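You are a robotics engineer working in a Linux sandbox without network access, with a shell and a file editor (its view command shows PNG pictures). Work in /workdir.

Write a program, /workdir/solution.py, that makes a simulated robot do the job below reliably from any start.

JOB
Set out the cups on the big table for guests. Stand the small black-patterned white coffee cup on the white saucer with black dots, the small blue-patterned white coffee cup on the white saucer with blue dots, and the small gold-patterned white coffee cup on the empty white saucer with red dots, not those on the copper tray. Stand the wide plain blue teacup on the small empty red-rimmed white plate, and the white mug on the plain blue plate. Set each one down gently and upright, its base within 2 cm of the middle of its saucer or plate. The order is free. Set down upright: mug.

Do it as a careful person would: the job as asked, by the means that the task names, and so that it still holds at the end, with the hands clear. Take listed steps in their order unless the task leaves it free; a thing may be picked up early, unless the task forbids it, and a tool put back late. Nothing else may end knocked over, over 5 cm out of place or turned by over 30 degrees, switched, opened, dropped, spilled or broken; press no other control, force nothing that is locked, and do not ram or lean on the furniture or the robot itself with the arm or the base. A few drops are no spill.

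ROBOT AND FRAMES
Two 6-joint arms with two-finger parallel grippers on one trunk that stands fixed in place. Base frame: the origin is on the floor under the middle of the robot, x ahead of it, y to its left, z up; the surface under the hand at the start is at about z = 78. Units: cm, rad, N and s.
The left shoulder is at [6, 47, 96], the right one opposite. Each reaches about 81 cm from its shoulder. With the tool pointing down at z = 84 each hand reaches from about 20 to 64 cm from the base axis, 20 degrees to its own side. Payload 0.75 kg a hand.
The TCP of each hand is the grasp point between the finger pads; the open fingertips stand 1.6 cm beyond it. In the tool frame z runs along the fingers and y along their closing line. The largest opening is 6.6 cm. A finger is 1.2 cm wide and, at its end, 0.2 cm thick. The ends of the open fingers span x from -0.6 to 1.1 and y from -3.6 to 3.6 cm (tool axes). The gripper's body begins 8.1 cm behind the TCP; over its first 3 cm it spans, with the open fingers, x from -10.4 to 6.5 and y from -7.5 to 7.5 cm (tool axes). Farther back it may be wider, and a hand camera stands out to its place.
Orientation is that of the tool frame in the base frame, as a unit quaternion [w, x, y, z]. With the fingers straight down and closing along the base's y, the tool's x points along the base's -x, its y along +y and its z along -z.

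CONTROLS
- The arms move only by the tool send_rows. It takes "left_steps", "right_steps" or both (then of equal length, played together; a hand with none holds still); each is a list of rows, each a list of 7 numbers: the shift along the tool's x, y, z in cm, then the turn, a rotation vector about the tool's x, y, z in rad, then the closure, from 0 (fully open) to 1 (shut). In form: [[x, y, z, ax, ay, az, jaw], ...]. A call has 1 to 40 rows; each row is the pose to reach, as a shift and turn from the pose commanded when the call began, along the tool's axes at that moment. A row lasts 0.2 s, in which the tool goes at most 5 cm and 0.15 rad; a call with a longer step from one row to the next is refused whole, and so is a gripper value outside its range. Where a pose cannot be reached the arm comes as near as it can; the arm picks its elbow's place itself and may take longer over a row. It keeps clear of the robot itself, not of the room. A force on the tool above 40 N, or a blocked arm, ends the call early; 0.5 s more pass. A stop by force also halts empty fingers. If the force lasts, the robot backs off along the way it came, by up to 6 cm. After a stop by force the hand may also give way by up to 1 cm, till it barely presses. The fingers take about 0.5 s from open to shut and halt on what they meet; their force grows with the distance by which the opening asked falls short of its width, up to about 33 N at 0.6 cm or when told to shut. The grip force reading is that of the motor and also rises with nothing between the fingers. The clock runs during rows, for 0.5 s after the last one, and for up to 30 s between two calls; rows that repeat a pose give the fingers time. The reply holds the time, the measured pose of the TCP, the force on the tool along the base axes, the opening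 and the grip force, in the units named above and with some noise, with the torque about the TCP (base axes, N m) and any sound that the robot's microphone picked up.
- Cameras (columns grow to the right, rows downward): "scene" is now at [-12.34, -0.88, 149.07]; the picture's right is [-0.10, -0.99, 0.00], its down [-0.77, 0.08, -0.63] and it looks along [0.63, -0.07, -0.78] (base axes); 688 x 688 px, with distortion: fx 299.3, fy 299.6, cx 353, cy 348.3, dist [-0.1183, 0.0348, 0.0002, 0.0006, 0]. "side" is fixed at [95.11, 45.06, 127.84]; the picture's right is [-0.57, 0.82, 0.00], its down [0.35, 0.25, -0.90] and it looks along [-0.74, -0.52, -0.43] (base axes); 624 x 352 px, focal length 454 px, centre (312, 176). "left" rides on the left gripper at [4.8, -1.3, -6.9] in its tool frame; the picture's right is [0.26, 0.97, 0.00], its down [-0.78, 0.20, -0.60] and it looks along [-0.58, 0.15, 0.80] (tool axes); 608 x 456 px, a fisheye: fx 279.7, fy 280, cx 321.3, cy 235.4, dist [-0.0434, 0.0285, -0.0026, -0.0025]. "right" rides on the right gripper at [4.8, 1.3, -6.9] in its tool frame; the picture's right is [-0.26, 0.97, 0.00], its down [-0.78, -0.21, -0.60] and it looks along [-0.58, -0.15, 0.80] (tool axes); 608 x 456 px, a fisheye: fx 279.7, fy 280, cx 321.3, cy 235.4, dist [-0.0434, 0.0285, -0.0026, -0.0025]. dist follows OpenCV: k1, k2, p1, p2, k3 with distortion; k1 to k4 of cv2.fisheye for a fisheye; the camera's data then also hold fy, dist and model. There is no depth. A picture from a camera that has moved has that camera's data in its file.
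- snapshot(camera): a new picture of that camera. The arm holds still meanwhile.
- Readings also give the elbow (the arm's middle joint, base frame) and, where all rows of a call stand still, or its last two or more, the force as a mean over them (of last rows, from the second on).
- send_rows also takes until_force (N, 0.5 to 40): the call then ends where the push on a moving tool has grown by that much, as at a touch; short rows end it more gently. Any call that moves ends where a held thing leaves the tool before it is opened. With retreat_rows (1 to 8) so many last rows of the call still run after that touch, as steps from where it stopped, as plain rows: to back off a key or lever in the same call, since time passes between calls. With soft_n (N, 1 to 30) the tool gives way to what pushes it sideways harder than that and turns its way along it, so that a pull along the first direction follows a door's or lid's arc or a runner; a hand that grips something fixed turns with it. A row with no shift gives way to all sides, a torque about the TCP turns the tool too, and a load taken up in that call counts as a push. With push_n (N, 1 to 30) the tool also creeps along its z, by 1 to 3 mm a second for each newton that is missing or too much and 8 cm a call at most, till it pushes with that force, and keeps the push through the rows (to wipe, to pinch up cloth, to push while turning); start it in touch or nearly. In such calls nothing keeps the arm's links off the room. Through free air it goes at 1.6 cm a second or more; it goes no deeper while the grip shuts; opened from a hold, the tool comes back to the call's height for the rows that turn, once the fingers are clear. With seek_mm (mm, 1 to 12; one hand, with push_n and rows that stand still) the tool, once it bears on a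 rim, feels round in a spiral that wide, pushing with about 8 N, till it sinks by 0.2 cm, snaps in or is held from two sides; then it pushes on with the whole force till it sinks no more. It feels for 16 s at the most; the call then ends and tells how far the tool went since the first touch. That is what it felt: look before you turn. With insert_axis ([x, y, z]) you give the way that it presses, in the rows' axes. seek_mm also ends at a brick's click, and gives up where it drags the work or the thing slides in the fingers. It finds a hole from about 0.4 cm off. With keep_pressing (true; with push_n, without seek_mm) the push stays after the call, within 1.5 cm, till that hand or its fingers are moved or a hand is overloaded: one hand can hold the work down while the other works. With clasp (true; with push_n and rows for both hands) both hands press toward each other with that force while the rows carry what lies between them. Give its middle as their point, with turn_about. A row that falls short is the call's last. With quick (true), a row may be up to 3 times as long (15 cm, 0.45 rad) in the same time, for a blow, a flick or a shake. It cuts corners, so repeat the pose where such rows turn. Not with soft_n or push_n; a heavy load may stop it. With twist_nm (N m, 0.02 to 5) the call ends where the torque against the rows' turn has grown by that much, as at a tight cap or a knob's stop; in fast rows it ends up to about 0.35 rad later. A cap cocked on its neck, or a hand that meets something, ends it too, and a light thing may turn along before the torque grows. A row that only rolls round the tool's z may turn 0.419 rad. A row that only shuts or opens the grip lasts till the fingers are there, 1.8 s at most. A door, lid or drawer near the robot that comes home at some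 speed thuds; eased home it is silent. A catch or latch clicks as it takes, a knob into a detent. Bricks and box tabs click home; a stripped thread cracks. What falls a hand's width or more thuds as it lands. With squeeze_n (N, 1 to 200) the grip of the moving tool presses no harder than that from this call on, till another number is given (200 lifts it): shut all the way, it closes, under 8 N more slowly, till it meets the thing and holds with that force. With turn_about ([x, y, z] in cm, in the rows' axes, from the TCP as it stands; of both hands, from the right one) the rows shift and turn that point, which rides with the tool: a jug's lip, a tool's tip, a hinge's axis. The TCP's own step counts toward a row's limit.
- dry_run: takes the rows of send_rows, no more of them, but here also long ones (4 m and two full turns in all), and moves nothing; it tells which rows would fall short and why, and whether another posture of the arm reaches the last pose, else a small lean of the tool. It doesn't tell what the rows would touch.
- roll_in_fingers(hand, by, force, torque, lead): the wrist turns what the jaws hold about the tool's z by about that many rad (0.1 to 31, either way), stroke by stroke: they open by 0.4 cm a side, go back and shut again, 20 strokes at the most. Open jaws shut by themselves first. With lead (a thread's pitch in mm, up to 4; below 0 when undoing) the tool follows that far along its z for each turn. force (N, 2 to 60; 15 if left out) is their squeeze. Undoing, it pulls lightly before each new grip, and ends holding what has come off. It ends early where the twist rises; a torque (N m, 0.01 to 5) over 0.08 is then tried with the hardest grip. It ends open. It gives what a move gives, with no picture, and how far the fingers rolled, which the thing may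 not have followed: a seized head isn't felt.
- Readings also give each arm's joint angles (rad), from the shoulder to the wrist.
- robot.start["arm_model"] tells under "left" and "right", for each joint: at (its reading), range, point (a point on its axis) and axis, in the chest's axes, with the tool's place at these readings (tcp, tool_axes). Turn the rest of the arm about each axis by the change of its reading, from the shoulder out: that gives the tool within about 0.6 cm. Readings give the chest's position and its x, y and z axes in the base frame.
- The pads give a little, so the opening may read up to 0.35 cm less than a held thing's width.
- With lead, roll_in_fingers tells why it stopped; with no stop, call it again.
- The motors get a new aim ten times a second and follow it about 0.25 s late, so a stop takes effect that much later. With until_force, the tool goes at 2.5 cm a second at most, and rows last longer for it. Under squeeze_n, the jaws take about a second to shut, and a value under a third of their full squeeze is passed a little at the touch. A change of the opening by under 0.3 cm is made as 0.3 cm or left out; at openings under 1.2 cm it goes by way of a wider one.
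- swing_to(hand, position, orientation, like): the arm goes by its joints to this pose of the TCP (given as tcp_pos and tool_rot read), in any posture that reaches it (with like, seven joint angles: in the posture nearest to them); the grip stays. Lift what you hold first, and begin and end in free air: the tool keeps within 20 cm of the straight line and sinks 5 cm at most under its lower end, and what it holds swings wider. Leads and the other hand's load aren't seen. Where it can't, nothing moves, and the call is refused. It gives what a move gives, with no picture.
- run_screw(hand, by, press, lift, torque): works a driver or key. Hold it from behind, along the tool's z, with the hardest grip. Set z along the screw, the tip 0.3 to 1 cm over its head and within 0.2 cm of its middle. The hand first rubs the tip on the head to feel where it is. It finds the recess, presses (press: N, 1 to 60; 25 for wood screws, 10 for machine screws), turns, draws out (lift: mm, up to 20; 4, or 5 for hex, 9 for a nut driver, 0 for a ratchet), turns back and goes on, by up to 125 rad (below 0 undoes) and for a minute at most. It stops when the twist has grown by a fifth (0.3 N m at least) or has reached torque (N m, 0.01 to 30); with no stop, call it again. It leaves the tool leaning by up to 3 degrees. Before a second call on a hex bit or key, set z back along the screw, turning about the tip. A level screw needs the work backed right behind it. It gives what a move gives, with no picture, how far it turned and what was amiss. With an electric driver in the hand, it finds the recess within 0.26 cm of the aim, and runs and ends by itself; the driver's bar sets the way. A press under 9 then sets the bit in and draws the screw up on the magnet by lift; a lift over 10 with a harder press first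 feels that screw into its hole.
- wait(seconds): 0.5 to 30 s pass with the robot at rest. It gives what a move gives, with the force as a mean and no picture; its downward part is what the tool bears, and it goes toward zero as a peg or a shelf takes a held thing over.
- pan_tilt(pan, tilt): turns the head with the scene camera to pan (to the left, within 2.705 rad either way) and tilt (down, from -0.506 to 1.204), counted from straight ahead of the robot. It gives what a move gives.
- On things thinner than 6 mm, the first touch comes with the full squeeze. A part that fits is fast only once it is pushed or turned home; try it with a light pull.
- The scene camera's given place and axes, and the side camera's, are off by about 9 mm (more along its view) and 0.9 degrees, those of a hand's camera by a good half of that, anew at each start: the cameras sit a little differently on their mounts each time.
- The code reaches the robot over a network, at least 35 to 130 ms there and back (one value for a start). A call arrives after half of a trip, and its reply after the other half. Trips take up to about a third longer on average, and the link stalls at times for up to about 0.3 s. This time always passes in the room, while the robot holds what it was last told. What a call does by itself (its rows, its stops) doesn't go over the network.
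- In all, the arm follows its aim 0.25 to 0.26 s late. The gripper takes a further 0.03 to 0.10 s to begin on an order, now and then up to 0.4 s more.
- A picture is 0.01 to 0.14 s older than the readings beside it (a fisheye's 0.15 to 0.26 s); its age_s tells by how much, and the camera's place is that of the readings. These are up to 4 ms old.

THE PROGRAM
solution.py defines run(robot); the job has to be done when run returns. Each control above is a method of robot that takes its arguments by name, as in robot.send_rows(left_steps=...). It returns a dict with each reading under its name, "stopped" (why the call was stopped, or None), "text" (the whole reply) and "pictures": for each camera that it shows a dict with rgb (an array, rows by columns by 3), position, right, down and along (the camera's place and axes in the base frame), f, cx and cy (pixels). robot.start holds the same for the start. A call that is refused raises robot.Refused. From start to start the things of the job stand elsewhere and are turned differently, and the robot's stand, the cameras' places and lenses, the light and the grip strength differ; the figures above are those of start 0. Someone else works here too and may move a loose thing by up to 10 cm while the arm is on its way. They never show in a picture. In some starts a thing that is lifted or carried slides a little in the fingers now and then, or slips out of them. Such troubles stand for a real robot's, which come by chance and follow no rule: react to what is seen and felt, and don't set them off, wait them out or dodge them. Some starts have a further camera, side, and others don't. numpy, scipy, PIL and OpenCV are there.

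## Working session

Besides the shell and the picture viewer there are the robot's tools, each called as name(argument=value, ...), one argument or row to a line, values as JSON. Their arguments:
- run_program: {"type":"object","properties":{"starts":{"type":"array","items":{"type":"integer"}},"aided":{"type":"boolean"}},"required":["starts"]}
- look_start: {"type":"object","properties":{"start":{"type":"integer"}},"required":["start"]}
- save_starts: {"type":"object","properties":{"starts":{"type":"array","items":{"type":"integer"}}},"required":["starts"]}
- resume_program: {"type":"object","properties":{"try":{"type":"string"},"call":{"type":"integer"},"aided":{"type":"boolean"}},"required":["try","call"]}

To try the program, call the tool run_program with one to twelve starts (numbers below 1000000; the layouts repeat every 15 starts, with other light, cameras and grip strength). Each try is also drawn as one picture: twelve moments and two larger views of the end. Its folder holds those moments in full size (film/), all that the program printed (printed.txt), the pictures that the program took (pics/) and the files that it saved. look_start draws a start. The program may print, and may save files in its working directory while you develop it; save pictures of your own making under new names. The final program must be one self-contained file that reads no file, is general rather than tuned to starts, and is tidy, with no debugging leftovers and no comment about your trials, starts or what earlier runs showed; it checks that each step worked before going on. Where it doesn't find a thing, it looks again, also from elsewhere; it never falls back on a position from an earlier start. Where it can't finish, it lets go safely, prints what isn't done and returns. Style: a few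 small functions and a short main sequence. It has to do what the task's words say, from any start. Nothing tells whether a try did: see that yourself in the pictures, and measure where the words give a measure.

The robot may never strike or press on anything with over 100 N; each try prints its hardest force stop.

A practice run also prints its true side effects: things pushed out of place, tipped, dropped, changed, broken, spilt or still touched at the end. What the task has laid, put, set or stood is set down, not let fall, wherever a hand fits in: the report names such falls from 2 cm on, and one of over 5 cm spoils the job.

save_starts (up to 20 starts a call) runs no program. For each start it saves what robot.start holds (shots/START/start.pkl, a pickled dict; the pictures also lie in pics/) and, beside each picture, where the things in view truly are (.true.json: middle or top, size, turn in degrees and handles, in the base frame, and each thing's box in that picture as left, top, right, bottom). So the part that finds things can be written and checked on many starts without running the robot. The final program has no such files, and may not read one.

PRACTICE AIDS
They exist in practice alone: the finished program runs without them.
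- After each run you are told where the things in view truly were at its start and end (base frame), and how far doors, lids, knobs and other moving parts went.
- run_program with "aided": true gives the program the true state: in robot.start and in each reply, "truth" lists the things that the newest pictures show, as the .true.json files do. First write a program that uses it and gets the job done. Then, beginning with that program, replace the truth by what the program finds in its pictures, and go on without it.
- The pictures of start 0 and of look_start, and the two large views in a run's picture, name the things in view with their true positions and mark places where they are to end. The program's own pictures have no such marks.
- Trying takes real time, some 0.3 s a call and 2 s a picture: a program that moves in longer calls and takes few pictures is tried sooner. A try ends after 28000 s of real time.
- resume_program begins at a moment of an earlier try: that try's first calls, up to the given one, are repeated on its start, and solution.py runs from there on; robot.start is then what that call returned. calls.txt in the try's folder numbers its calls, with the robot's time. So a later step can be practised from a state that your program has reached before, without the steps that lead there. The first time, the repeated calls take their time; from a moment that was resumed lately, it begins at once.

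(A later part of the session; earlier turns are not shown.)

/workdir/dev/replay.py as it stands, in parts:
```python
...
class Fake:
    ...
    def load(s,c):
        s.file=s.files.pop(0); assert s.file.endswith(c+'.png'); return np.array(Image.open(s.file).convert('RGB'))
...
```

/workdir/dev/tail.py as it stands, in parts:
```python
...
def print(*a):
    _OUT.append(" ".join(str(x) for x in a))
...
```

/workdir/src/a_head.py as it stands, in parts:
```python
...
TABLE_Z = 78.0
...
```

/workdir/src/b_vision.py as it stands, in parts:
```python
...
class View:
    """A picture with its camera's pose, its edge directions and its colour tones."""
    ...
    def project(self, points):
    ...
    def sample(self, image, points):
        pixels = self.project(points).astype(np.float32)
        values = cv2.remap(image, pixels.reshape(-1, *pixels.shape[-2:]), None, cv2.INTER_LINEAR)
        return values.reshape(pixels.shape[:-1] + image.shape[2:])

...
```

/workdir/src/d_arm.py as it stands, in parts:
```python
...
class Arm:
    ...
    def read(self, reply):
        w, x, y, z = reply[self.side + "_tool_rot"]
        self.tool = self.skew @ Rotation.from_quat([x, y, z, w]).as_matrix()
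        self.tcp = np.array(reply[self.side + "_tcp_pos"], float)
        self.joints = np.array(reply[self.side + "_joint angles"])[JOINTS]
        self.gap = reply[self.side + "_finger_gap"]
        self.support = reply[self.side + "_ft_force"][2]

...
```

```bash
cd /workdir; cat src/e_plan.py src/f_steps.py dev/tail.py
```

```text
# ---------------------------------------------------------------- choosing grips and ways

CARRY_Z = TABLE_Z + 4.2         # a carried cup's base: over the dishes' rims, and no higher than need be
EASY, HOPELESS = 9.0, 40.0      # efforts
FINGERTIP = np.array([0.25, 0.0, 1.6])
FINGERS = np.array([corner for gap in (0.3, 3.3) for side in (-1, 1) for corner in finger_corners(gap, side)])
CASING = np.array([
    *itertools.product((2.5, 5.8), (-3, 0, 3), [-6.3]),                     # camera
    *itertools.product((-4, 0, 4), (-7.5, -3.7, 0, 3.7, 7.5), [-8.1]),      # body
    *itertools.product((-10.4, -7), (-2, 2), [-9.8]),
])
HAND = np.vstack([FINGERS, CASING])


def clearance(points, cylinders):
    beside = apart(points[..., None, :], cylinders[:, :3]) - cylinders[:, 2]
    return np.maximum(beside, points[..., 2:] - cylinders[:, 3]).min((-1, -2))


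def strain(arm, places, tools):
    """How awkward these poses are for the arm: stretched out, rolled far round, the wrist straight, the hand slanted."""
    wrist = places - WRIST * tools[..., 2] @ arm.skew - arm.shoulder
    reach = np.linalg.norm(wrist + UP * np.maximum(TRAVEL_Z - places[..., 2:], 0), axis=-1)
    outward = unit((places - arm.shoulder) * [1, 1, 0])
    roll = np.arccos(np.clip((outward * unit(-tools[..., 0] * [1, 1, 0])).sum(-1), -1, 1))
    forearm = np.arccos(np.minimum(np.linalg.norm(wrist, axis=-1) / ARM_LENGTH, 1)) - np.arcsin(unit(wrist)[..., 2])
    bend = -np.sin(forearm) * (outward * tools[..., 2]).sum(-1) - np.cos(forearm) * tools[..., 2, 2]
    slant = np.arccos(np.clip(-tools[..., 2, 2], -1, 1))
    return (reach - 51) / 3, (reach - 56) / 0.6, (roll - 1.2) / 0.3, (0.35 - bend) / 0.08, (slant - 0.8) / 0.08


def effort(arm, table, places, tools, corners, obstacles):
    """The price of these poses: for the arm's strain and for want of room round the corners."""
    points, casing = (places[..., None, :] + part @ np.swapaxes(tools, -1, -2) for part in (corners, CASING))
    stand = np.maximum(points[..., 0] - STAND_X, points[..., 2] - STAND_Z).min(-1)
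    room = np.min([clearance(points, obstacles), clearance(casing, table.ground()), stand], 0)
    among_clutter = points[..., 0].max(-1) - table.dish_row() - 6
    excess = *strain(arm, places, tools), (2.5 - room) / 1.0, (1 - room) / 0.3, among_clutter / 3
    return sum(np.maximum(value, 0) ** 2 for value in excess)


def pinch_pose(cup, yaw, side, lean):
    """The pose with one finger inside the cup's wall and one outside."""
    shape, frame = cup.shape, upright_to(cup.axis) @ turn(yaw * UP) @ DOWN
    tool = frame @ turn([side * shape.flare, 0, 0]) @ turn([0, -lean, 0])
    wall = cup.rim + side * (shape.radius - shape.wall / 2) * frame[:, 1]
    return wall - tool @ (FINGERTIP - UP * shape.bite * min(1.15 * np.cos(lean), 1)), tool


def with_load(held):
    return np.vstack([HAND, held.body()[::4], held.handle_line()])


def best_setting(arm, table, name, held, tool, goal, turn_cost=0.2):
    """The easiest (effort, pose) that stands a held cup upright on the goal, from this orientation of the tool."""
    spins = np.radians(np.arange(-150, 151, 15))
    tools = turn(spins[:, None] * UP) @ upright_to(tool @ held.axis).T @ tool
    places = goal.floor - tools @ held.base
    costs = effort(arm, table, places, tools, with_load(held), table.obstacles(name)) + turn_cost * spins ** 2
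    return costs.min(), (places[costs.argmin()], tools[costs.argmin()])


def best_pinch(arms, table, name, goal):
    """The easiest (effort, arm, pose) for taking a cup to a goal."""
    cup, best = table.things[name], (np.inf, None, None)
    leans = np.arange(-50, 51, 10) if cup.fallen else np.arange(0, 31, 10)
    grips = list(itertools.product(ROUND[::2], (-1, 1), np.radians(leans)))
    places, tools = (np.array(part) for part in zip(*(pinch_pose(cup, *grip) for grip in grips)))
    leaning = np.array([(lean * (3 if cup.fallen else cup.shape.height / 1.45)) ** 2 for _, _, lean in grips])
    approach = np.array([places, places + cup.axis * (cup.shape.bite + 1.2)])
    for arm in arms:
        costs = effort(arm, table, approach, tools, HAND, table.obstacles(name, with_body=True)).max(0) + leaning
        for k in np.argsort(costs):
            if costs[k] >= min(best[0], 2 * HOPELESS):
                break
            pose = places[k], tools[k]
            cost = costs[k] + best_setting(arm, table, name, cup.in_tool(*pose), pose[1], goal)[0]
            if cost < best[0]:
                best = cost, arm, pose
    return best


def plan(arms, table, name):
    """The arm, pinch and goal for a cup's next move: back on its foot, to its dish, or to a spot that both arms reach."""
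    cup = table.things[name]
    goal = table.free_spot(name, cup.base) if cup.fallen else table.things[JOBS[name]]
    cost, arm, pose = best_pinch(arms, table, name, goal)
    if cost > EASY:
        spot = table.free_spot(name, np.array([STAND_X + 7, 0, 0]))
        first = best_pinch(arms, table, name, spot)
        table.things[name] = replace(cup, base=spot.base, axis=UP)
        second = best_pinch(arms, table, name, goal)
        table.things[name] = cup
        if apart(cup.base, spot.base) > 3 and max(first[0], second[0]) < cost - 2:
            (cost, arm, pose), goal = first, spot
    if cost > HOPELESS:
        raise Trouble("no safe grip was found")
    return arm, pose, goal


def best_way(arm, table, name, held, last):
    """Poses that take the held cup round the others to the last pose, or over them if there is no way round."""
    shifts = np.array(list(itertools.product(range(-12, 13, 2), range(-12, 13, 2), [0])), float)
    shares, ways = np.linspace(0, 1, 10), []
    first = arm.tcp + UP * (CARRY_Z - held.in_base(*arm.pose).lowest_z()), arm.tool
    for lift in (0, 3, 6):
        start, end = ((place + lift * UP, tool) for place, tool in (first, last))
        middle, halfway = blend(start, end, 0.5)
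        via = (middle + shifts)[:, None], halfway
        legs = blend(start, via, shares), blend(via, end, shares)
        costs = np.max([effort(arm, table, *leg, with_load(held), table.obstacles(name)) for leg in legs], (0, 2))
        costs += 0.1 * (apart(via[0], start[0]) + apart(via[0], end[0]))[:, 0] + lift
        ways.append((costs.min(), [start, (middle + shifts[costs.argmin()], halfway), end, last]))
    return min(ways, key=lambda way: way[0])[1]


# ---------------------------------------------------------------- the steps

def above(pose, height):
    return np.r_[pose[0][:2], height], pose[1]


def look_at_cup(arm, cup):
    view = arm.look()
    seen = track(view, cup)
    if seen is None:
        raise Trouble("it is no longer where it was")
    return seen if seen.fallen else replace(seen, handle=find_handle(view, seen))


def look_round(arm, table, name, cup):
    """Three views of the cup's place, without the other cups."""
    views = []
    for swing in (-0.7, 0, 0.7):
        tool = turn((bearing(cup.base - arm.shoulder) + swing) * UP) @ DOWN @ turn([0, -0.3, 0])
        arm.go(np.r_[min(cup.middle[0], table.dish_row()), cup.middle[1], TABLE_Z] - tool @ [1, 0, 18], tool)
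        views.append(arm.look())
        for other in table.seen & JOBS.keys() - {name}:
            views[-1].hide(table.things[other].body())
    return views


def examine(arms, table, name):
    """Find out whether a cup that is missing or gives trouble has fallen over, and how it lies."""
    cup = table.things[name]
    arm = min(arms, key=lambda arm: apart(arm.shoulder, cup.base))
    try:
        for reach in (9, 2.4):
            cup = find_in_any_pose(look_round(arm, table, name, cup), cup, reach)
    finally:
        withdraw(arm)
    if cup.score > 0.35 and (cup.fallen or name not in table.seen):
        table.things[name] = cup
        table.seen.add(name)


def look_at_load(arm, held):
    """Measure how the cup hangs in the fingers; return that and the view of what lies beyond it."""
    if not arm.holding:
        raise Trouble("it slipped out of the fingers")
    view, cup = arm.look(), held.in_base(*arm.pose)
    spread, doubt = (0.3, 0.3, 0.4, 0.04, 0.04), (0.02, 0.02, 0.02, 4, 4)
    fits = [fit([view], replace(cup, base=cup.base - slide * cup.axis), spread, doubt) for slide in range(4)]
    best = fits[np.argmax([fitted.score - 0.01 * slide for slide, fitted in enumerate(fits)])]
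    cup = best if best.score > 0.2 else cup
    view.hide(cup.body())
    return cup.in_tool(*arm.pose), view


def pinch(arm, table, name, pose, goal):
    """Close in on the cup by sight and pinch its wall; return the cup in tool axes."""
    arm.jaw = HALF_OPEN
    arm.go(*above(pose, TRAVEL_Z))
    table.things[name] = cup = look_at_cup(arm, table.things[name])
    cost, _, (place, tool) = best_pinch([arm], table, name, goal)
    if cost > HOPELESS:
        raise Trouble("no safe grip was found")
    before = place + cup.axis * (cup.shape.bite + 1.2), tool
    arm.go(*above(before, TRAVEL_Z))
    arm.go(*before, 1.5)
    shift = look_at_cup(arm, cup).base - cup.base
    if np.linalg.norm(shift) > 1.0:
        raise Trouble("it is being moved")
    for height, slack in ((cup.shape.bite - 1.2, 0.7), (0, 1.2)):
        aim = place + shift + cup.axis * height
        arm.go(aim, tool, 0.6)
        if (arm.tcp - aim) @ cup.axis > slack:
            raise Trouble("the fingers did not get down over its wall")
    arm.grip(SHUT)
    if not arm.holding:
        raise Trouble("the fingers missed it")
    return cup.in_tool(place, tool)


def lift(arm, held):
    """Raise the cup and check that the fingers still have enough of it."""
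    arm.go(arm.tcp + UP * (CARRY_Z - held.in_base(*arm.pose).lowest_z()), arm.tool, 0.8)
    held, _ = look_at_load(arm, held)
    if (FINGERTIP - held.rim) @ held.axis / held.axis[2] < 1.3:
        raise Trouble("it slid to the fingertips")
    return held


def deliver(arm, table, name, held, goal):
    """Carry the cup to the goal, centre it by sight and stand it there."""
    for _ in range(6):
        cup = held.in_base(*arm.pose)
        near = apart(cup.base, goal.base) < 3 and not cup.fallen
        cost, (place, tool) = best_setting(arm, table, name, held, arm.tool, goal, 100 if near else 0.2)
        if cost > HOPELESS:
            raise Trouble("its place can't be reached with this grip")
        hover = place + UP * (CARRY_Z - goal.floor[2]), tool
        for pose in [hover] if near else best_way(arm, table, name, held, hover):
            if np.linalg.norm(pose[0] - arm.tcp) > 0.5:
                arm.go(*pose, 1.8)
        held, view = look_at_load(arm, held)
        seen = track(view, goal) if goal.shape.well else goal
        if seen is None:
            table.survey([JOBS[name]])
        goal = seen or table.things[JOBS[name]]
        if seen and apart(held.in_base(*arm.pose).base, goal.base) < 1.3:
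            place, tool = best_setting(arm, table, name, held, arm.tool, goal, 1e4)[1]
            arm.go(place + 1.2 * UP, tool, 0.6)
            arm.touch_down(place, tool)
            table.things[name] = replace(held.in_base(*arm.pose), axis=UP)
            arm.grip(HALF_OPEN)
            return
    raise Trouble("it could not be brought over its place")


def withdraw(arm):
    """Open the fingers, but only on a cup that stands, and take the hand away."""
    for _ in range(3):
        try:
            if arm.holding:
                arm.touch_down(*arm.pose)
            if arm.jaw == SHUT:
                arm.grip(HALF_OPEN)
            return arm.park()
        except Trouble as trouble:
            print(f"{arm.side} hand: {trouble}")


def serve(arms, table, name):
    """Take one cup to its dish, or a stage of the way."""
    if not table.seen >= {name, JOBS[name]}:
        raise Trouble("the cup or its dish can't be seen")
    table.placed.discard(name)
    arm, pose, goal = plan(arms, table, name)
    try:
        held = lift(arm, pinch(arm, table, name, pose, goal))
        try:
            deliver(arm, table, name, held, goal)
            if goal.shape.well:
                table.placed.add(name)
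        except Trouble as trouble:
            if not arm.holding:
                raise
            print(f"{name}: {trouble}; putting it aside")
            deliver(arm, table, name, held, table.free_spot(name, arm.tcp))
    finally:
        if arm.jaw == SHUT:
            table.things[name] = replace(table.things[name], base=np.r_[arm.tcp[:2], TABLE_Z])
        withdraw(arm)


def prepare(arms, table):
    """Map the table and find the errors of the cameras and hands."""
    for arm in arms:
        arm.park()
    table.survey()
    if not table.seen & JOBS.keys() or not table.seen - JOBS.keys():
        raise Trouble("the cups and dishes can't be found")
    table.camera_error = np.mean([calibrate(arm, table) for arm in arms], 0)


def serve_all(arms, table):
    """Go on until a fresh look shows each cup on its dish, or its tries are used up."""
    tries, setbacks = dict.fromkeys(JOBS, 0), dict.fromkeys(JOBS, 0)
    while True:
        table.survey()
        name = next((name for name in JOBS if not table.is_set(name) and tries[name] < 8), None)
        if name is None:
            return
        tries[name] += 1
        try:
            if name in table.things and (name not in table.seen or setbacks[name] > 1):
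                examine(arms, table, name)
            serve(arms, table, name)
            setbacks[name] = 0
        except Trouble as trouble:
            print(f"{name}: {trouble}")
            setbacks[name] += 1


def run(robot):
    arms = [Arm(robot, "left"), Arm(robot, "right")]
    table = Table(robot, arms)
    try:
        prepare(arms, table)
        serve_all(arms, table)
    except Trouble as trouble:
        print(f"Stopped: {trouble}")
    for name, dish in JOBS.items():
        print(f"The {name} stands on the {dish}." if table.is_set(name) else f"Not done: the {name} on the {dish}.")


# ======== development only
import pickle as _pickle, time as _time
np.set_printoptions(precision=2, suppress=True, linewidth=200)
_NAMES = {"black patterned coffee cup": "black cup", "blue patterned coffee cup": "blue cup", "gold patterned coffee cup": "gold cup",
          "mug": "mug", "teacup": "teacup", "black patterned coffee saucer": "black-dotted saucer", "blue patterned coffee saucer": "blue-dotted saucer",
          "tea saucer": "red-dotted saucer", "meze plate": "red-rimmed plate", "blue dessert plate": "blue plate"}
_TRUE, _LOG, _OUT = {}, [], []
Thing.tilt = property(lambda t: np.arccos(np.clip(t.axis[2], -1, 1)))
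wrap = lambda a: (a + np.pi) % (2 * np.pi) - np.pi
_print = print
def print(*a):
    _OUT.append(" ".join(str(x) for x in a))
def _truth(truth):
    out = {}
    for t in truth or []:
        if t["name"] in _NAMES:
            c = np.array(t["centre"], float); n = _NAMES[t["name"]]
            if n in JOBS and t["tilt"] < 30:
                c -= (THINGS[n][0].handle and {"mug": 1.6, "teacup": 1.3}.get(n, 0.85)) * heading(np.radians(t["yaw"]))
            c[2] -= THINGS[n][0].height / 2
            out[n] = (c, t["yaw"], t["tilt"])
    return out
class _Proxy:
    def __init__(s, r): s._r = r; s.start = r.start; s.Refused = r.Refused
    def __getattr__(s, k):
        f = getattr(s._r, k)
        def call(**kw):
            r = f(**kw)
            _LOG.append((k, kw, r))
            if r.get("truth"):
                for n, v in _truth(r["truth"]).items():
                    if n in _TRUE and (apart(v[0], _TRUE[n][0]) > 0.8 or abs(v[2] - _TRUE[n][2]) > 8) and v[0][2] < 79.5 and _TRUE[n][0][2] < 79.5: print("   TRUTH moved", n, _TRUE[n], "->", v)
                    _TRUE[n] = v
            if r.get("stopped"): print("   STOP call", len(_LOG), r["stopped"][:150])
            return r
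        return call
def _err(n, t):
    if n not in _TRUE or t is None: return ""
    return "err %s tilt %.0f/%.0f" % (t.base + (t.axis - UP) * t.shape.height / 2 - _TRUE[n][0], np.degrees(t.tilt), _TRUE[n][2])
def _wrap(name, after, owner=None):
    f = getattr(owner, name) if owner else globals()[name]
    def g(*a, **k):
        r = f(*a, **k); after(r, *a, **k); return r
    setattr(owner, name, g) if owner else globals().__setitem__(name, g)
def _near(t):
    c = [n for n in _TRUE if THINGS[n][0] == t.shape]
    return min(c, key=lambda n: apart(_TRUE[n][0], t.base)) if c else None
def _ang(tool): return "yaw %.0f lean %.0f" % (np.degrees(np.arctan2(-tool[1, 0], -tool[0, 0])), np.degrees(np.arccos(-tool[2, 2])))
def _survey(r, table, *a):
    print("survey #%d" % len(_LOG), "missing", set(THINGS) - table.seen or "-", "| scores", np.array([table.things[n].score for n in THINGS if n in table.seen]),
          "| set", {n: round(float(apart(table.things[n].base, table.things[JOBS[n]].base)), 1) for n in JOBS if table.seen >= {n, JOBS[n]} and apart(table.things[n].base, table.things[JOBS[n]].base) < 5})
    if _TRUE: print("   map err", np.array([apart(table.things[n].base, _TRUE[n][0]) for n in THINGS if n in table.seen and n in _TRUE]))
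_wrap("survey", _survey, Table)
_wrap("fit_mount", lambda r, arm, v: print("mount", arm.side, r[0], "%.2f" % r[1]))
_wrap("fit_skew", lambda r, arm, v, t: print("skew", arm.side, np.degrees(rotvec(r[0])), r[1], "%.2f" % r[2]))
_wrap("plan", lambda r, arms, table, n: print("PLAN", n, table.things[n].base, r[0].side, _ang(r[1][1]), "->", "dish" if r[2].shape.well else "relay", r[2].base))
_wrap("best_pinch", lambda r, arms, table, n, goal: print("   pinch cost %.1f" % r[0], r[1] and r[1].side, r[2] and _ang(r[2][1])))
_wrap("track", lambda r, v, t: print("   track #%d" % len(_LOG), _near(t), "LOST" if r is None else "%.2f shift %s" % (r.score, r.base - t.base), _err(_near(t), r)))
_wrap("look_at_load", lambda r, arm, h: print("   load #%d %.2f gap %.2f" % (len(_LOG), r[0].score, arm.gap), "slide", r[0].rim - h.rim, "turn %.0f" % np.degrees(np.arccos(min(1, r[0].axis @ h.axis))), r[0].in_base(*arm.pose).base, "tilt %.0f" % np.degrees(r[0].in_base(*arm.pose).tilt), _err(_near(r[0].in_base(*arm.pose)), r[0].in_base(*arm.pose))))
_wrap("best_way", lambda r, arm, *a: print("   way", arm.tcp, *[p[0] for p in r], _ang(r[-1][1])))
_wrap("look_at_cup", lambda r, arm, c: _near(r) and print("   handle err %.0f (was %.0f)" % tuple(np.degrees(np.arccos(np.clip(x.handle @ heading(np.radians(_TRUE[_near(r)][1])), -1, 1))) for x in (r, c))))
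_wrap("deliver", lambda r, arm, table, n, held, goal: print("   set #%d" % len(_LOG), n, _err(n, table.things[n]), "true offset", _TRUE and _TRUE[n][0] - _TRUE[JOBS[n]][0]))
_wrap("find_in_any_pose", lambda r, views, cup, reach: print("   pose #%d" % len(_LOG), _near(r), "%.2f" % r.score, r.middle, "axis %.0f handle %.0f" % (np.degrees(bearing(r.axis)), np.degrees(bearing(r.handle))), _TRUE and _TRUE[_near(r)][1], _err(_near(r), replace(r, base=r.base + r.handle * r.fallen * {8.5: 1.6, 6.2: 1.3, 5.2: 0.85}[r.shape.height]))))
_LOOKS, _STATE = [], {}
def _th(t): return None if t is None else dict(shape=[n for n in THINGS if THINGS[n][0] == t.shape][0], base=t.base.copy(), axis=t.axis.copy(), score=t.score, handle=t.handle.copy())
_wrap("look", lambda v, arm: _LOOKS.append(dict(call=len(_LOG), side=arm.side, lens={k: x for k, x in v.lens.items() if k != "rgb"}, position=v.position.copy(), axes=v.axes.copy(),
      tcp=arm.tcp.copy(), tool=arm.tool.copy(), gap=arm.gap, jaw=arm.jaw, truth=dict(_TRUE), **_STATE)), Arm)
_wrap("plan", lambda r, arms, table, n: _STATE.update(name=n))
_wrap("pinch", lambda r, *a: _STATE.update(grasp=_th(r)))
_wrap("look_at_load", lambda r, arm, h: _LOOKS[-1].update(prior=_th(h), held=_th(r[0])))
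_wrap("track", lambda r, v, t: _LOOKS[-1].update(track=(_th(t), _th(r))))
_run = run
def run(robot):
    try:
        _run(_Proxy(robot))
    finally:
        keep = lambda r: {k: ({c: {a: b for a, b in p.items() if a != "rgb"} for c, p in v.items()} if k == "pictures" else v) for k, v in r.items()}
        _pickle.dump(dict(looks=_LOOKS, start=keep(robot.start), log=[(k, kw, keep(r)) for k, kw, r in _LOG]), open("log.pkl", "wb"))
        open("out.txt", "w").write("\n".join(_OUT) + "\n")
        _print("\n".join(l[:160] for l in _OUT if not l.startswith((" ", "survey", "mount", "skew", "PLAN", "The "))))
```

```bash
cd /workdir; cat dev/drop.py; cat dev/moves.py | head -40; grep -n "gold\|TRUTH\|STOP" runs/016_start53/out.txt | cut -c1-220 | head -60
```

```text
# ======== development only: let each cup fall once on its way
_deliver, _dropped, _rng = deliver, set(), None
def deliver(arm, table, name, held, goal):
    global _rng
    _rng = _rng or np.random.default_rng(int(abs(arm.tcp[1] * 1000)))
    if name in _dropped or (name == "teacup" and _rng.random() < 0.5) or any(v[2] > 10 for n, v in _TRUE.items() if n in JOBS):
        return _deliver(arm, table, name, held, goal)
    _dropped.add(name)
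    cup = held.in_base(*arm.pose)
    arm.go(arm.tcp + unit((goal.base - cup.base) * [1, 1, 0]) * _rng.uniform(1, 6) + UP * 0.5, arm.tool)
    for _ in range(50):
        tool = turn(heading(_rng.uniform(0, 7)) * _rng.uniform(0.6, 0.8)) @ arm.tool
        place = arm.tcp + UP * (TABLE_Z + 2.5 - held.in_base(arm.tcp, tool).lowest_z())
        if max(strain(arm, place, tool)) < 1.2 and clearance(place + with_load(held) @ tool.T, table.obstacles(name)) > 1: break
    arm.go(place, tool)
    arm.grip(HALF_OPEN); arm.go(arm.tcp + 4 * UP, arm.tool); arm.grip(SHUT)
    print("DROP", name, _TRUE[name])
    raise Trouble("test drop")
import sys,pickle,glob
src=open('/workdir/dev/tail.py').read()
exec(open('/workdir/src/a_head.py').read()); exec(src[:src.index('class _Proxy')]); print=_print
d,name,a,b=sys.argv[1],sys.argv[2],int(sys.argv[3]),int(sys.argv[4])
L=pickle.load(open(f'/workdir/runs/{d}/log.pkl','rb'))['log']
for i,(k,kw,r) in enumerate(L,1):
    if a<=i<=b:
        T=_truth(r.get('truth')).get(name); h='left' if 'left_steps' in kw else 'right'
        if k=='send_rows': print(i,r['clock'],h,len(kw[h+'_steps']),r[h+'_tcp_pos'],'gap',r[h+'_finger_gap'],'F',r[h+'_ft_force'],T,(r['stopped'] or '')[:40])
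        else: print(i,k,kw,T)
43:   TRUTH moved mug (array([29.4 , 15.6 , 79.45]), -70.0, 46) -> (array([22.7 , 12.4 , 77.45]), -77.0, 41)
69:   TRUTH moved mug (array([22.5 , 12.5 , 77.25]), -70.0, 30) -> (array([21.95, 14.  , 77.25]), -70.0, 29)
113:   TRUTH moved teacup (array([ 28. , -28.8,  78. ]), -90.0, 0) -> (array([ 32.33, -32.2 ,  78.  ]), -87.0, 0)
149:PLAN gold cup [ 31.53 -17.2   78.  ] right yaw 120 lean 1 -> relay [24.3  0.  78. ]
150:   track #428 gold cup 0.60 shift [ 0.06  0.06 -0.12] err [ 0.43  0.72 -0.12] tilt 0/0
153:   track #431 gold cup 0.55 shift [-0.18  0.06  0.  ] err [ 0.25  0.78 -0.12] tilt 0/0
158:   set #446 gold cup err [0.27 0.66 0.03] tilt 0/9 true offset [-23.92  -7.25  -0.2 ]
159:   TRUTH moved gold cup (array([24.08, -0.55, 77.8 ]), 156.0, 9) -> (array([20. , -0.8,  5.1]), 127.0, 87)
165:PLAN gold cup [20.65 15.42 78.  ] left yaw -60 lean 20 -> dish [47.97  7.99 78.  ]
166:   track #468 gold cup LOST 
167:gold cup: it is no longer where it was
173:PLAN gold cup [20.73 15.43 78.  ] left yaw -60 lean 20 -> dish [47.87  8.   78.  ]
174:   track #489 gold cup LOST 
175:gold cup: it is no longer where it was
178:   pose #514 gold cup 0.43 [21.8  14.86 81.56] axis 14 handle 81 127.0 err [ 1.89 16.23 73.23] tilt 70/87
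179:   pose #520 gold cup 0.44 [22.15 14.58 80.47] axis 7 handle 79 127.0 err [ 2.27 16.   72.21] tilt 71/87
183:gold cup: no safe grip was found
186:   pose #545 gold cup 0.42 [21.55 15.28 81.59] axis 14 handle 76 127.0 err [ 1.67 16.56 73.2 ] tilt 72/87
187:   pose #551 gold cup 0.42 [22.05 14.71 80.7 ] axis 9 handle 80 127.0 err [ 2.16 16.12 72.42] tilt 71/87
191:gold cup: no safe grip was found
194:   pose #576 gold cup 0.41 [21.86 14.69 81.38] axis 13 handle 86 127.0 err [ 1.9  16.14 73.13] tilt 71/87
195:   pose #582 gold cup 0.43 [22.08 14.71 80.48] axis 7 handle 80 127.0 err [ 2.2  16.14 72.22] tilt 71/87
199:gold cup: no safe grip was found
202:   pose #607 gold cup 0.38 [20.4  16.23 83.7 ] axis -153 handle -150 127.0 err [-0.27 16.64 75.65] tilt 25/87
203:   pose #613 gold cup 0.43 [21.49 15.24 81.13] axis 10 handle 64 127.0 err [ 1.7  16.47 72.73] tilt 68/87
207:gold cup: no safe grip was found
210:   pose #638 gold cup 0.43 [21.78 14.78 81.31] axis 14 handle 82 127.0 err [ 1.85 16.15 72.98] tilt 72/87
211:   pose #644 gold cup 0.41 [22.12 14.61 80.37] axis 8 handle 85 127.0 err [ 2.18 16.1  72.17] tilt 72/87
215:gold cup: no safe grip was found
222:Not done: the gold cup on the red-dotted saucer.
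```

```bash
cd /workdir; ls runs/016_start53 shots | head -40; python3 - <<'E'
import json,glob
t=json.load(open(glob.glob('shots/53/pics/*scene*.true.json')[0]))
t=t if isinstance(t,list) else t.get('things',t)
for x in t: print(x)
E
```

```text
runs/016_start53:
calls.txt
film
film.png
log.pkl
out.txt
pics
printed.txt
solution.py

shots:
0
1
10
11
12
13
14
15
16
17
18
19
2
20
21
22
23
24
25
26
27
28
29
3
30
31
32
33
34
{'name': 'black patterned coffee cup', 'centre': [32.2, -7.3, 80.6], 'size': [7.4, 5.7, 5.2], 'yaw': -92.0, 'tilt': 0, 'foot_top_z': [78.0, 83.2], 'box': [327, 360, 356, 384]}
{'name': 'black patterned coffee saucer', 'centre': [48.0, -5.3, 78.8], 'size': [9.9, 10.1, 1.6], 'yaw': -90.0, 'tilt': 0, 'foot_top_z': [78.0, 79.6], 'box': [310, 323, 344, 348]}
{'name': 'blue patterned coffee cup', 'centre': [28.0, 4.2, 80.6], 'size': [7.4, 5.7, 5.2], 'yaw': -117.0, 'tilt': 0, 'foot_top_z': [78.0, 83.2], 'box': [286, 378, 315, 403]}
{'name': 'blue patterned coffee saucer', 'centre': [45.6, -16.8, 78.8], 'size': [9.9, 10.1, 1.6], 'yaw': 1.0, 'tilt': 0, 'foot_top_z': [78.0, 79.6], 'box': [349, 323, 383, 349]}
{'name': 'gold patterned coffee cup', 'centre': [30.6, -18.5, 80.6], 'size': [7.4, 5.7, 5.2], 'yaw': -131.0, 'tilt': 0, 'foot_top_z': [78.0, 83.2], 'box': [370, 356, 397, 380]}
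{'name': 'tea saucer', 'centre': [48.0, 6.7, 78.8], 'size': [9.9, 10.1, 1.6], 'yaw': -90.0, 'tilt': 0, 'foot_top_z': [78.0, 79.6], 'box': [270, 328, 305, 355]}
{'name': 'teacup', 'centre': [28.0, -30.1, 81.1], 'size': [11.2, 8.6, 6.2], 'yaw': -90.0, 'tilt': 0, 'foot_top_z': [78.0, 84.2], 'handles': [[28.0, -35.3, 82.0]], 'box': [409, 353, 448, 385]}
{'name': 'meze plate', 'centre': [45.5, -33.6, 79.0], 'size': [15.0, 15.0, 2.1], 'yaw': 93.0, 'tilt': 0, 'foot_top_z': [78.0, 80.1], 'box': [394, 309, 442, 345]}
{'name': 'mug', 'centre': [28.4, 14.9, 82.3], 'size': [9.6, 6.4, 8.5], 'yaw': -90.0, 'tilt': 0, 'foot_top_z': [78.0, 86.5], 'box': [236, 377, 279, 415]}
{'name': 'blue dessert plate', 'centre': [48.0, 22.0, 79.0], 'size': [16.6, 16.6, 2.1], 'yaw': -90.0, 'tilt': 0, 'foot_top_z': [78.0, 80.1], 'box': [210, 327, 265, 370]}
{'name': 'sugar cube', 'centre': [60.0, -24.1, 79.1], 'size': [1.5, 1.5, 1.1], 'yaw': -91.0, 'tilt': 0, 'foot_top_z': [78.6, 79.7]}
{'name': 'sugar cube', 'centre': [60.0, -26.0, 79.1], 'size': [1.5, 1.5, 1.1], 'yaw': -92.0, 'tilt': 0, 'foot_top_z': [78.6, 79.7]}
{'name': 'sugar cube', 'centre': [60.0, -27.9, 79.1], 'size': [1.5, 1.5, 1.1], 'yaw': -90.0, 'tilt': 0, 'foot_top_z': [78.6, 79.7]}
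{'name': 'sugar bowl', 'centre': [61.0, -26.2, 79.8], 'size': [9.7, 9.8, 3.6], 'yaw': -90.0, 'tilt': 0, 'foot_top_z': [78.0, 81.6], 'box': [368, 283, 398, 308]}
{'name': 'sugar cube', 'centre': [62.0, -24.1, 79.1], 'size': [1.5, 1.5, 1.1], 'yaw': -93.0, 'tilt': 0, 'foot_top_z': [78.6, 79.7]}
{'name': 'sugar cube', 'centre': [62.0, -26.0, 79.1], 'size': [1.5, 1.5, 1.1], 'yaw': -93.0, 'tilt': 0, 'foot_top_z': [78.6, 79.7]}
```

```bash
cd /workdir; python3 - <<'E'
import json,glob,numpy as np
for s in range(0,30):
    t=json.load(open(glob.glob(f'shots/{s}/pics/*scene*.true.json')[0]))
    t=t if isinstance(t,list) else t.get('things',t)
    cups=[x['centre'][0] for x in t if x['name'] in ("black patterned coffee cup","blue patterned coffee cup","gold patterned coffee cup","mug","teacup")]
    d=[x['centre'][0] for x in t if x['name'] in ("black patterned coffee saucer","blue patterned coffee saucer","tea saucer","meze plate","blue dessert plate")]
    print(s,sorted(cups),sorted(d))
E
ls shots/53/pics
```

```text
0 [25.3, 27.6, 28.7, 30.2, 30.4] [41.0, 43.0, 43.0, 43.0, 43.0]
1 [28.2, 30.0, 30.8, 32.5, 32.8] [42.5, 46.0, 48.0, 48.0, 48.0]
2 [23.7, 24.9, 25.9, 29.0, 29.2] [40.3, 41.3, 43.0, 43.0, 43.0]
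3 [24.4, 26.6, 27.0, 28.7, 29.0] [41.5, 43.0, 43.0, 43.0, 43.0]
4 [24.2, 24.2, 24.9, 24.9, 29.7] [38.7, 41.0, 43.0, 43.0, 43.0]
5 [24.6, 25.0, 25.6, 26.2, 31.9] [41.0, 41.5, 43.0, 43.0, 43.0]
6 [23.2, 26.6, 27.2, 28.3, 30.5] [40.5, 41.9, 43.0, 43.0, 45.2]
7 [29.7, 30.1, 31.5, 31.6, 32.5] [45.5, 46.0, 48.0, 48.0, 48.0]
8 [28.0, 28.0, 28.4, 30.6, 32.2] [45.5, 45.6, 48.0, 48.0, 48.0]
9 [22.6, 24.1, 27.4, 30.6, 31.4] [38.1, 41.1, 43.0, 43.0, 44.5]
10 [26.2, 26.9, 28.4, 29.0, 30.2] [39.3, 43.0, 43.0, 43.0, 43.0]
11 [23.0, 23.6, 24.2, 26.7, 29.0] [39.6, 41.0, 43.0, 43.0, 43.0]
12 [24.3, 24.5, 25.3, 25.9, 31.6] [39.4, 41.0, 43.0, 43.0, 43.0]
13 [23.8, 24.0, 25.0, 25.7, 27.0] [41.0, 43.0, 43.0, 43.0, 43.0]
14 [23.7, 27.0, 27.1, 27.6, 28.7] [41.0, 42.2, 43.0, 43.0, 43.0]
15 [25.3, 27.6, 28.7, 30.2, 30.4] [41.0, 43.0, 43.0, 43.0, 43.0]
16 [28.2, 30.0, 30.8, 32.5, 32.8] [42.5, 46.0, 48.0, 48.0, 48.0]
17 [23.7, 24.9, 25.9, 29.0, 29.2] [40.3, 41.3, 43.0, 43.0, 43.0]
18 [24.4, 26.6, 27.0, 28.7, 29.0] [41.5, 43.0, 43.0, 43.0, 43.0]
19 [24.2, 24.2, 24.9, 24.9, 29.7] [38.7, 41.0, 43.0, 43.0, 43.0]
20 [24.6, 25.0, 25.6, 26.2, 31.9] [41.0, 41.5, 43.0, 43.0, 43.0]
21 [23.2, 26.6, 27.2, 28.3, 30.5] [40.5, 41.9, 43.0, 43.0, 45.2]
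22 [29.7, 30.1, 31.5, 31.6, 32.5] [45.5, 46.0, 48.0, 48.0, 48.0]
23 [28.0, 28.0, 28.4, 30.6, 32.2] [45.5, 45.6, 48.0, 48.0, 48.0]
24 [22.6, 24.1, 27.4, 30.6, 31.4] [38.1, 41.1, 43.0, 43.0, 44.5]
25 [26.2, 26.9, 28.4, 29.0, 30.2] [39.3, 43.0, 43.0, 43.0, 43.0]
26 [23.0, 23.6, 24.2, 26.7, 29.0] [39.6, 41.0, 43.0, 43.0, 43.0]
27 [24.3, 24.5, 25.3, 25.9, 31.6] [39.4, 41.0, 43.0, 43.0, 43.0]
28 [23.8, 24.0, 25.0, 25.7, 27.0] [41.0, 43.0, 43.0, 43.0, 43.0]
29 [23.7, 27.0, 27.1, 27.6, 28.7] [41.0, 42.2, 43.0, 43.0, 43.0]
000_left.json
000_left.png
000_left.true.json
000_right.json
000_right.png
000_right.true.json
000_scene.json
000_scene.png
000_scene.true.json
000_side.json
000_side.png
000_side.true.json
```

```bash
cd /workdir; cat > /tmp/edge.py <<'E'
import pickle,sys,numpy as np,cv2
for f in 'a_head b_vision'.split(): exec(open(f'/workdir/src/{f}.py').read())
ims=[]
for s in map(int,sys.argv[1:]):
    st=pickle.load(open(f'/workdir/shots/{s}/start.pkl','rb'))
    p=st['pictures']['scene']; v=View(p); im=p['rgb'].copy()
    im=cv2.resize(im,None,fx=2,fy=2,interpolation=cv2.INTER_CUBIC)
    for x in (10,15,20,25):
        for y in range(-50,51,10):
            u=v.project(np.array([[x,y,78.]]))[0]*2+0.5
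            cv2.circle(im,tuple(np.int32(u)),2,(255,0,0) if x%10==0 else (0,255,0),-1)
    ims.append(im[600:1050,200:1150])
cv2.imwrite('/tmp/v.png',np.vstack(ims)[...,::-1])
E
python3 /tmp/edge.py 53 9 1
```

```text
(no output)
```

View /tmp/v.png

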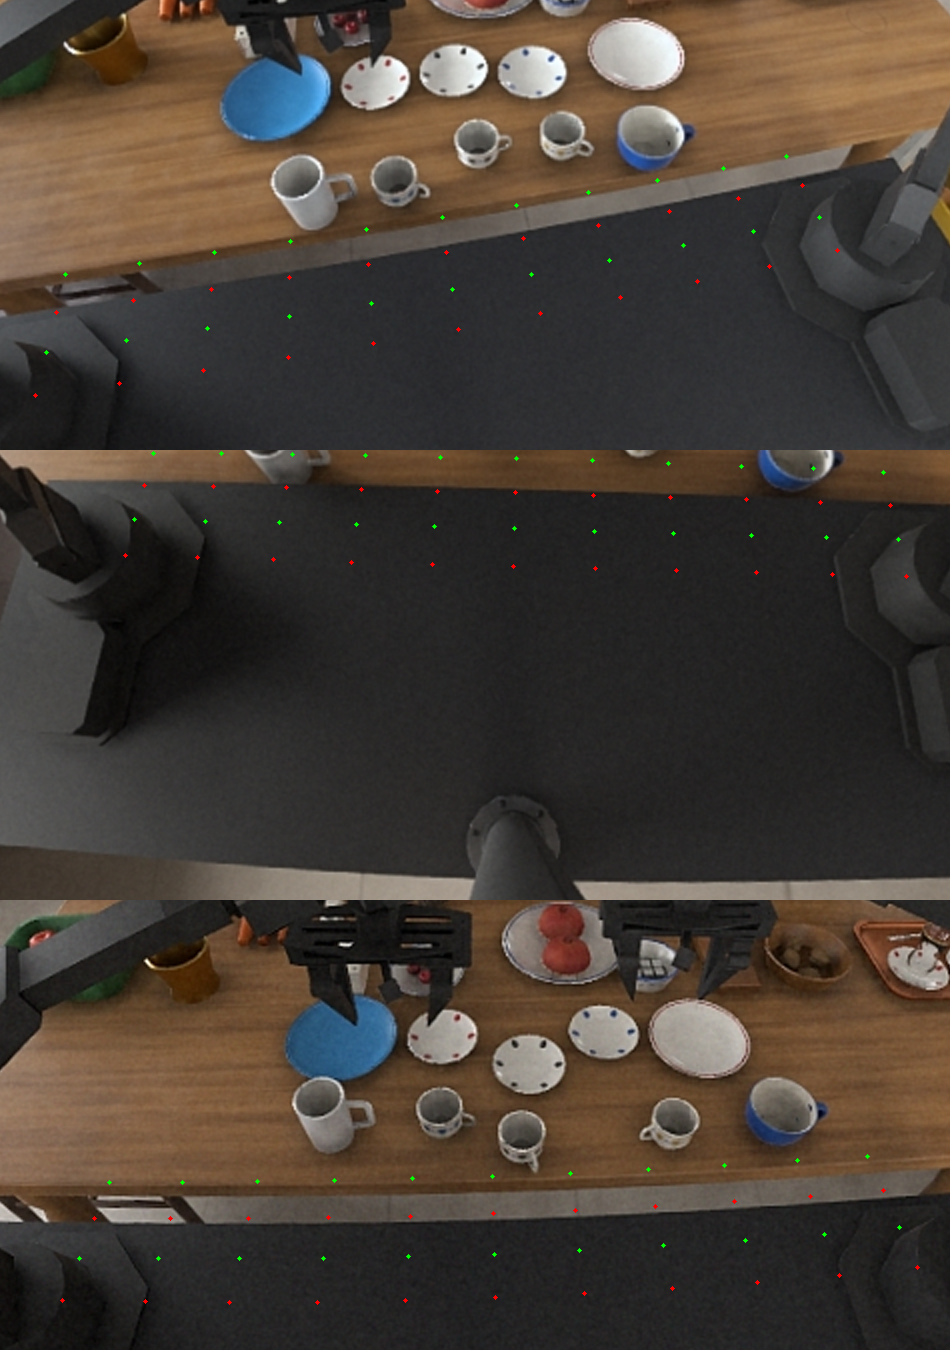

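```bash
cd /workdir; cat > /tmp/edge2.py <<'E'
import pickle,sys,numpy as np,cv2,json,glob
for f in 'a_head b_vision'.split(): exec(open(f'/workdir/src/{f}.py').read())
def near_edge(view):
    xs = np.arange(17.3, 40, 0.5)
    lines = np.stack(np.meshgrid(xs, np.arange(-40, 41), [TABLE_Z], indexing="ij"), -1)[:, :, 0]
    wood = (np.abs(view.sample(view.tone, lines)) < 0.2).mean(1)
    return xs[np.argmax(wood > 0.4)], wood
out={}
for s in range(60):
    st=pickle.load(open(f'/workdir/shots/{s}/start.pkl','rb'))
    v=View(st['pictures']['scene']); e,w=near_edge(v)
    k=np.argmax(w>0.4)
    out.setdefault(s%15,[]).append('%.1f(%.2f,%.2f)'%(e,w[:max(k-2,1)].max(),w[k+2]))
for k,v in out.items(): print(k,*v)
E
OMP_NUM_THREADS=1 python3 /tmp/edge2.py; grep -n "blue cup\|TRUTH\|STOP\|load\|DROP" runs/016_start51/out.txt | cut -c1-230 | sed -n 1,70p
```

```text
0 21.8(0.00,1.00) 20.8(0.00,1.00) 20.8(0.00,1.00) 20.3(0.00,1.00)
1 23.3(0.00,1.00) 25.3(0.00,1.00) 23.3(0.00,0.85) 25.3(0.00,1.00)
2 21.3(0.00,1.00) 19.8(0.00,1.00) 21.8(0.00,1.00) 22.3(0.00,1.00)
3 20.8(0.00,0.98) 19.3(0.00,0.49) 22.8(0.00,1.00) 21.3(0.00,0.65)
4 21.3(0.00,1.00) 20.3(0.00,1.00) 18.8(0.00,1.00) 19.3(0.00,1.00)
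5 20.3(0.00,0.95) 22.3(0.00,0.96) 20.8(0.00,0.91) 18.8(0.00,0.96)
6 18.8(0.00,0.95) 20.8(0.00,0.94) 20.8(0.00,0.94) 21.3(0.00,0.94)
7 23.3(0.00,0.84) 23.8(0.00,1.00) 23.8(0.00,1.00) 23.8(0.00,1.00)
8 24.3(0.00,1.00) 23.8(0.00,0.98) 23.8(0.00,1.00) 24.8(0.01,1.00)
9 20.8(0.00,0.86) 21.3(0.00,0.83) 21.3(0.00,0.83) 20.8(0.00,0.84)
10 20.3(0.00,1.00) 18.8(0.00,1.00) 21.3(0.00,1.00) 21.8(0.00,1.00)
11 21.3(0.00,0.79) 22.8(0.00,0.86) 21.3(0.00,0.83) 21.3(0.00,0.83)
12 19.3(0.00,0.98) 20.8(0.00,0.98) 20.8(0.00,0.93) 19.8(0.00,0.93)
13 21.3(0.00,0.94) 21.3(0.00,0.95) 20.8(0.00,0.94) 20.8(0.00,0.93)
14 20.8(0.00,0.96) 20.3(0.00,0.95) 19.3(0.00,0.98) 21.3(0.00,0.95)
16:   load #22 0.39 gap 0.53 slide [-0.42  0.22  0.83] turn 3 [31.92 -1.7  81.26] tilt 3 err [ 0.58 -0.32 -0.75] tilt 3/2
17:DROP black cup (array([35.  ,  1.54, 78.  ]), -83.0, 0)
28:   load #42 0.37 gap 0.60 slide [-0.43  0.24  0.56] turn 2 [35.85  1.79 81.46] tilt 2 err [ 0.5  -0.2  -0.64] tilt 2/2
30:   load #47 0.35 gap 0.48 slide [ 0.08  0.07 -0.14] turn 5 [45.89 -0.97 82.32] tilt 4 err [ 0.3   0.07 -0.29] tilt 4/2
42:   load #70 0.35 gap 0.36 slide [-0.01  0.33  3.67] turn 4 [27.32 33.23 78.8 ] tilt 4 err [ 0.6   0.15 -0.36] tilt 4/9
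53:   load #90 0.45 gap 0.41 slide [ 0.    0.45 -0.34] turn 5 [27.58 32.37 82.7 ] tilt 5 err [ 0.29  0.46 -0.37] tilt 5/6
54:   TRUTH moved mug (array([30.7 , 33.9 , 77.85]), -82.0, 39) -> (array([28.72, 38.48, 78.05]), -80.0, 0)
55:DROP mug (array([28.72, 38.48, 78.05]), -80.0, 0)
68:   load #122 0.45 gap 0.39 slide [-0.06  0.43 -0.44] turn 4 [28.5  38.83 82.84] tilt 5 err [ 0.06  0.4  -0.32] tilt 5/6
70:   load #125 0.47 gap 0.39 slide [ 0.04 -0.    0.  ] turn 0 [42.18 34.15 81.95] tilt 1 err [ 0.17  0.27 -0.2 ] tilt 1/2
82:   load #145 0.62 gap 0.36 slide [-0.08 -0.03  0.2 ] turn 2 [ 26.58 -37.11  82.01] tilt 2 err [-0.04 -0.14 -0.1 ] tilt 2/2
84:   load #148 0.59 gap 0.36 slide [ 0.02 -0.01  0.06] turn 0 [ 40.39 -32.8   82.17] tilt 1 err [ 0.02 -0.29 -0.13] tilt 1/2
92:PLAN blue cup [22.89 19.17 78.  ] left yaw 15 lean 1 -> relay [24.3  0.  78. ]
93:   track #159 blue cup 0.63 shift [ 0.5  -0.42 -0.05] err [ 0.47  0.35 -0.05] tilt 0/0
96:   track #162 blue cup 0.59 shift [-0.15  0.02 -0.13] err [ 0.33  0.38 -0.19] tilt 0/0
98:   load #167 0.51 gap 0.20 slide [0.18 0.31 1.14] turn 3 [22.84 19.03 81.02] tilt 2 err [ 0.46  0.36 -0.08] tilt 2/2
99:   TRUTH moved blue cup (array([24.2, 12.1, 78.5]), -65.0, 47) -> (array([26.5, 12.4, 77.6]), -59.0, 87)
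100:DROP blue cup (array([26.4, 12.5, 77.6]), -59.0, 87)
101:blue cup: test drop
105:PLAN blue cup [25.54 13.55 78.  ] right yaw 76 lean 30 -> dish [ 43.33 -12.14  78.  ]
106:   track #179 blue cup LOST 
107:blue cup: it is no longer where it was
110:   pose #189 blue cup 0.38 [25.93 13.62 81.3 ] axis 30 handle -59 -59.0 err [-0.06  0.45  0.77] tilt 87/87
111:   pose #195 blue cup 0.35 [25.97 13.66 81.22] axis 32 handle -57 -59.0 err [0.01 0.49 0.72] tilt 86/87
113:PLAN blue cup [23.76 12.3  81.04] left yaw -133 lean 47 -> relay [24.3 12.  78. ]
114:   track #198 blue cup 0.46 shift [-0.92  0.54 -1.05] err [-1.26  1.53  0.03] tilt 85/87
117:   track #201 blue cup 0.50 shift [ 0.27 -0.16  0.05] err [-1.02  1.43 -0.02] tilt 87/87
119:   load #206 0.53 gap 0.34 slide [0.03 0.29 1.98] turn 1 [21.95 12.1  83.05] tilt 84 err [-1.25  0.59 -0.37] tilt 84/72
120:   TRUTH moved blue cup (array([25.5, 12.6, 77.7]), -58.0, 71) -> (array([26.2, 13.3, 77.6]), -57.0, 87)
121:blue cup: it slid to the fingertips
124:   pose #228 blue cup 0.38 [25.67 14.39 81.2 ] axis 33 handle -56 -57.0 err [-0.09  0.42  0.72] tilt 88/87
125:   pose #234 blue cup 0.38 [25.6  14.55 81.17] axis 33 handle -56 -57.0 err [-0.14  0.56  0.79] tilt 88/87
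127:PLAN blue cup [23.42 13.13 81.06] left yaw -133 lean 48 -> relay [24.3 13.  78. ]
128:   track #237 blue cup 0.48 shift [-0.89  0.48 -0.9 ] err [-1.41  1.58  0.1 ] tilt 87/87
131:   track #240 blue cup 0.50 shift [-0.54 -0.93 -0.04] err [-2.05  0.83 -0.02] tilt 89/87
133:blue cup: it is being moved
136:   pose #250 blue cup 0.40 [25.6  14.46 81.15] axis 33 handle -57 -57.0 err [-0.16  0.49  0.66] tilt 88/87
137:   pose #256 blue cup 0.36 [25.69 14.5  81.24] axis 34 handle -56 -57.0 err [-0.04  0.51  0.87] tilt 86/87
139:PLAN blue cup [23.53 13.06 81.07] left yaw -133 lean 47 -> relay [24.3 13.  78. ]
140:   track #259 blue cup 0.46 shift [-1.04  0.6  -1.04] err [-1.44  1.62  0.06] tilt 85/87
143:   track #262 blue cup 0.54 shift [-0.19 -0.61  0.05] err [-1.69  1.13 -0.01] tilt 88/87
145:   TRUTH moved blue cup (array([26.2, 13.3, 77.6]), -57.0, 87) -> (array([25.7, 13. , 77.7]), -53.0, 71)
146:   load #267 0.45 gap 0.39 slide [0.04 0.68 2.14] turn 3 [21.17 12.03 82.4 ] tilt 82 err [-1.63 -0.01 -0.45] tilt 82/65
147:   TRUTH moved blue cup (array([25.1, 13.2, 77.7]), -60.0, 71) -> (array([26.1, 14.3, 77.6]), -56.0, 87)
148:blue cup: it slid to the fingertips
151:   pose #289 blue cup 0.36 [25.53 15.44 81.22] axis 34 handle -54 -56.0 err [-0.15  0.57  0.56] tilt 87/87
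152:   pose #295 blue cup 0.38 [25.51 15.47 81.23] axis 35 handle 137 -56.0 err [-0.72  1.3   1.86] tilt 87/87
156:PLAN blue cup [23.39 13.98 81.1 ] left yaw -135 lean 48 -> relay [24.3 14.  78. ]
157:   track #298 blue cup 0.47 shift [-0.92  0.4  -0.96] err [-1.41  1.44  0.01] tilt 89/87
160:   track #301 blue cup 0.53 shift [0.31 0.32 0.12] err [-1.    1.57  0.14] tilt 88/87
162:   load #306 0.63 gap 0.27 slide [0.01 0.39 1.31] turn 1 [21.56 14.17 83.  ] tilt 88 err [-0.9  1.4 -0.3] tilt 88/74
163:   TRUTH moved blue cup (array([24.7, 13.9, 78.3]), -63.0, 74) -> (array([24.9, 13. , 77.7]), -64.0, 71)
164:blue cup: it slid to the fingertips
167:   pose #325 blue cup 0.42 [24.3  14.8  81.76] axis 24 handle 45 -60.0 err [-0.53  1.87  0.65] tilt 74/71
168:   pose #331 blue cup 0.38 [24.21 14.98 81.94] axis 23 handle 49 -60.0 err [-0.63  2.05  0.82] tilt 76/71
170:PLAN blue cup [21.9  13.98 81.3 ] left yaw -4 lean 48 -> relay [24.3 14.  78. ]
171:   track #334 blue cup 0.44 shift [-0.37 -0.34 -1.83] err [-1.22  1.49  0.06] tilt 70/71
174:   track #337 blue cup 0.50 shift [ 0.04  0.01 -0.19] err [-1.15  1.48 -0.19] tilt 71/71
176:   load #342 0.46 gap 0.62 slide [-0.22 -0.48  0.26] turn 3 [21.57 13.22 83.54] tilt 69 err [-1.16  1.27 -0.51] tilt 69/70
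178:   load #345 0.40 gap 0.62 slide [-0.03  0.05  0.06] turn 0 [24.49 14.07 82.35] tilt 1 err [ 0.71 -0.39  0.15] tilt 1/3
179:   set #351 blue cup err [ 0.75 -0.55  0.02] tilt 0/0 true offset [-19.43  26.66   0.  ]
185:PLAN blue cup [23.75 14.81 78.  ] left yaw -30 lean 10 -> relay [24.3  0.  78. ]
186:   track #357 blue cup 0.61 shift [ 0.43 -0.5   0.03] err [ 0.61 -0.05  0.03] tilt 0/0
189:   track #360 blue cup 0.50 shift [-0.27  0.1  -0.19] err [ 0.34  0.05 -0.17] tilt 0/0
191:   load #365 0.49 gap 0.31 slide [ 0.19 -0.39 -0.15] turn 4 [23.95 14.53 82.34] tilt 4 err [ 0.3   0.1  -0.27] tilt 4/5
193:   load #368 0.53 gap 0.31 slide [ 0.02 -0.    0.03] turn 0 [24.4   0.15 82.08] tilt 0 err [ 0.39  0.13 -0.12] tilt 0/2
194:   set #374 blue cup err [ 0.12 -0.01 -0.09] tilt 0/0 true offset [-18.69  12.21   0.  ]
204:   TRUTH moved gold cup (array([ 28.05, -11.79,  78.  ]), -73.0, 0) -> (array([ 28.89, -12.31,  78.1 ]), -44.0, 2)
205:   load #388 0.53 gap 0.55 slide [-0.39  0.52  0.58] turn 3 [ 28.32 -12.19  80.77] tilt 3 err [-0.08 -0.13 -0.03] tilt 3/2
206:DROP gold cup (array([ 29.2, -14.3,  77.6]), -26.0, 87)
```

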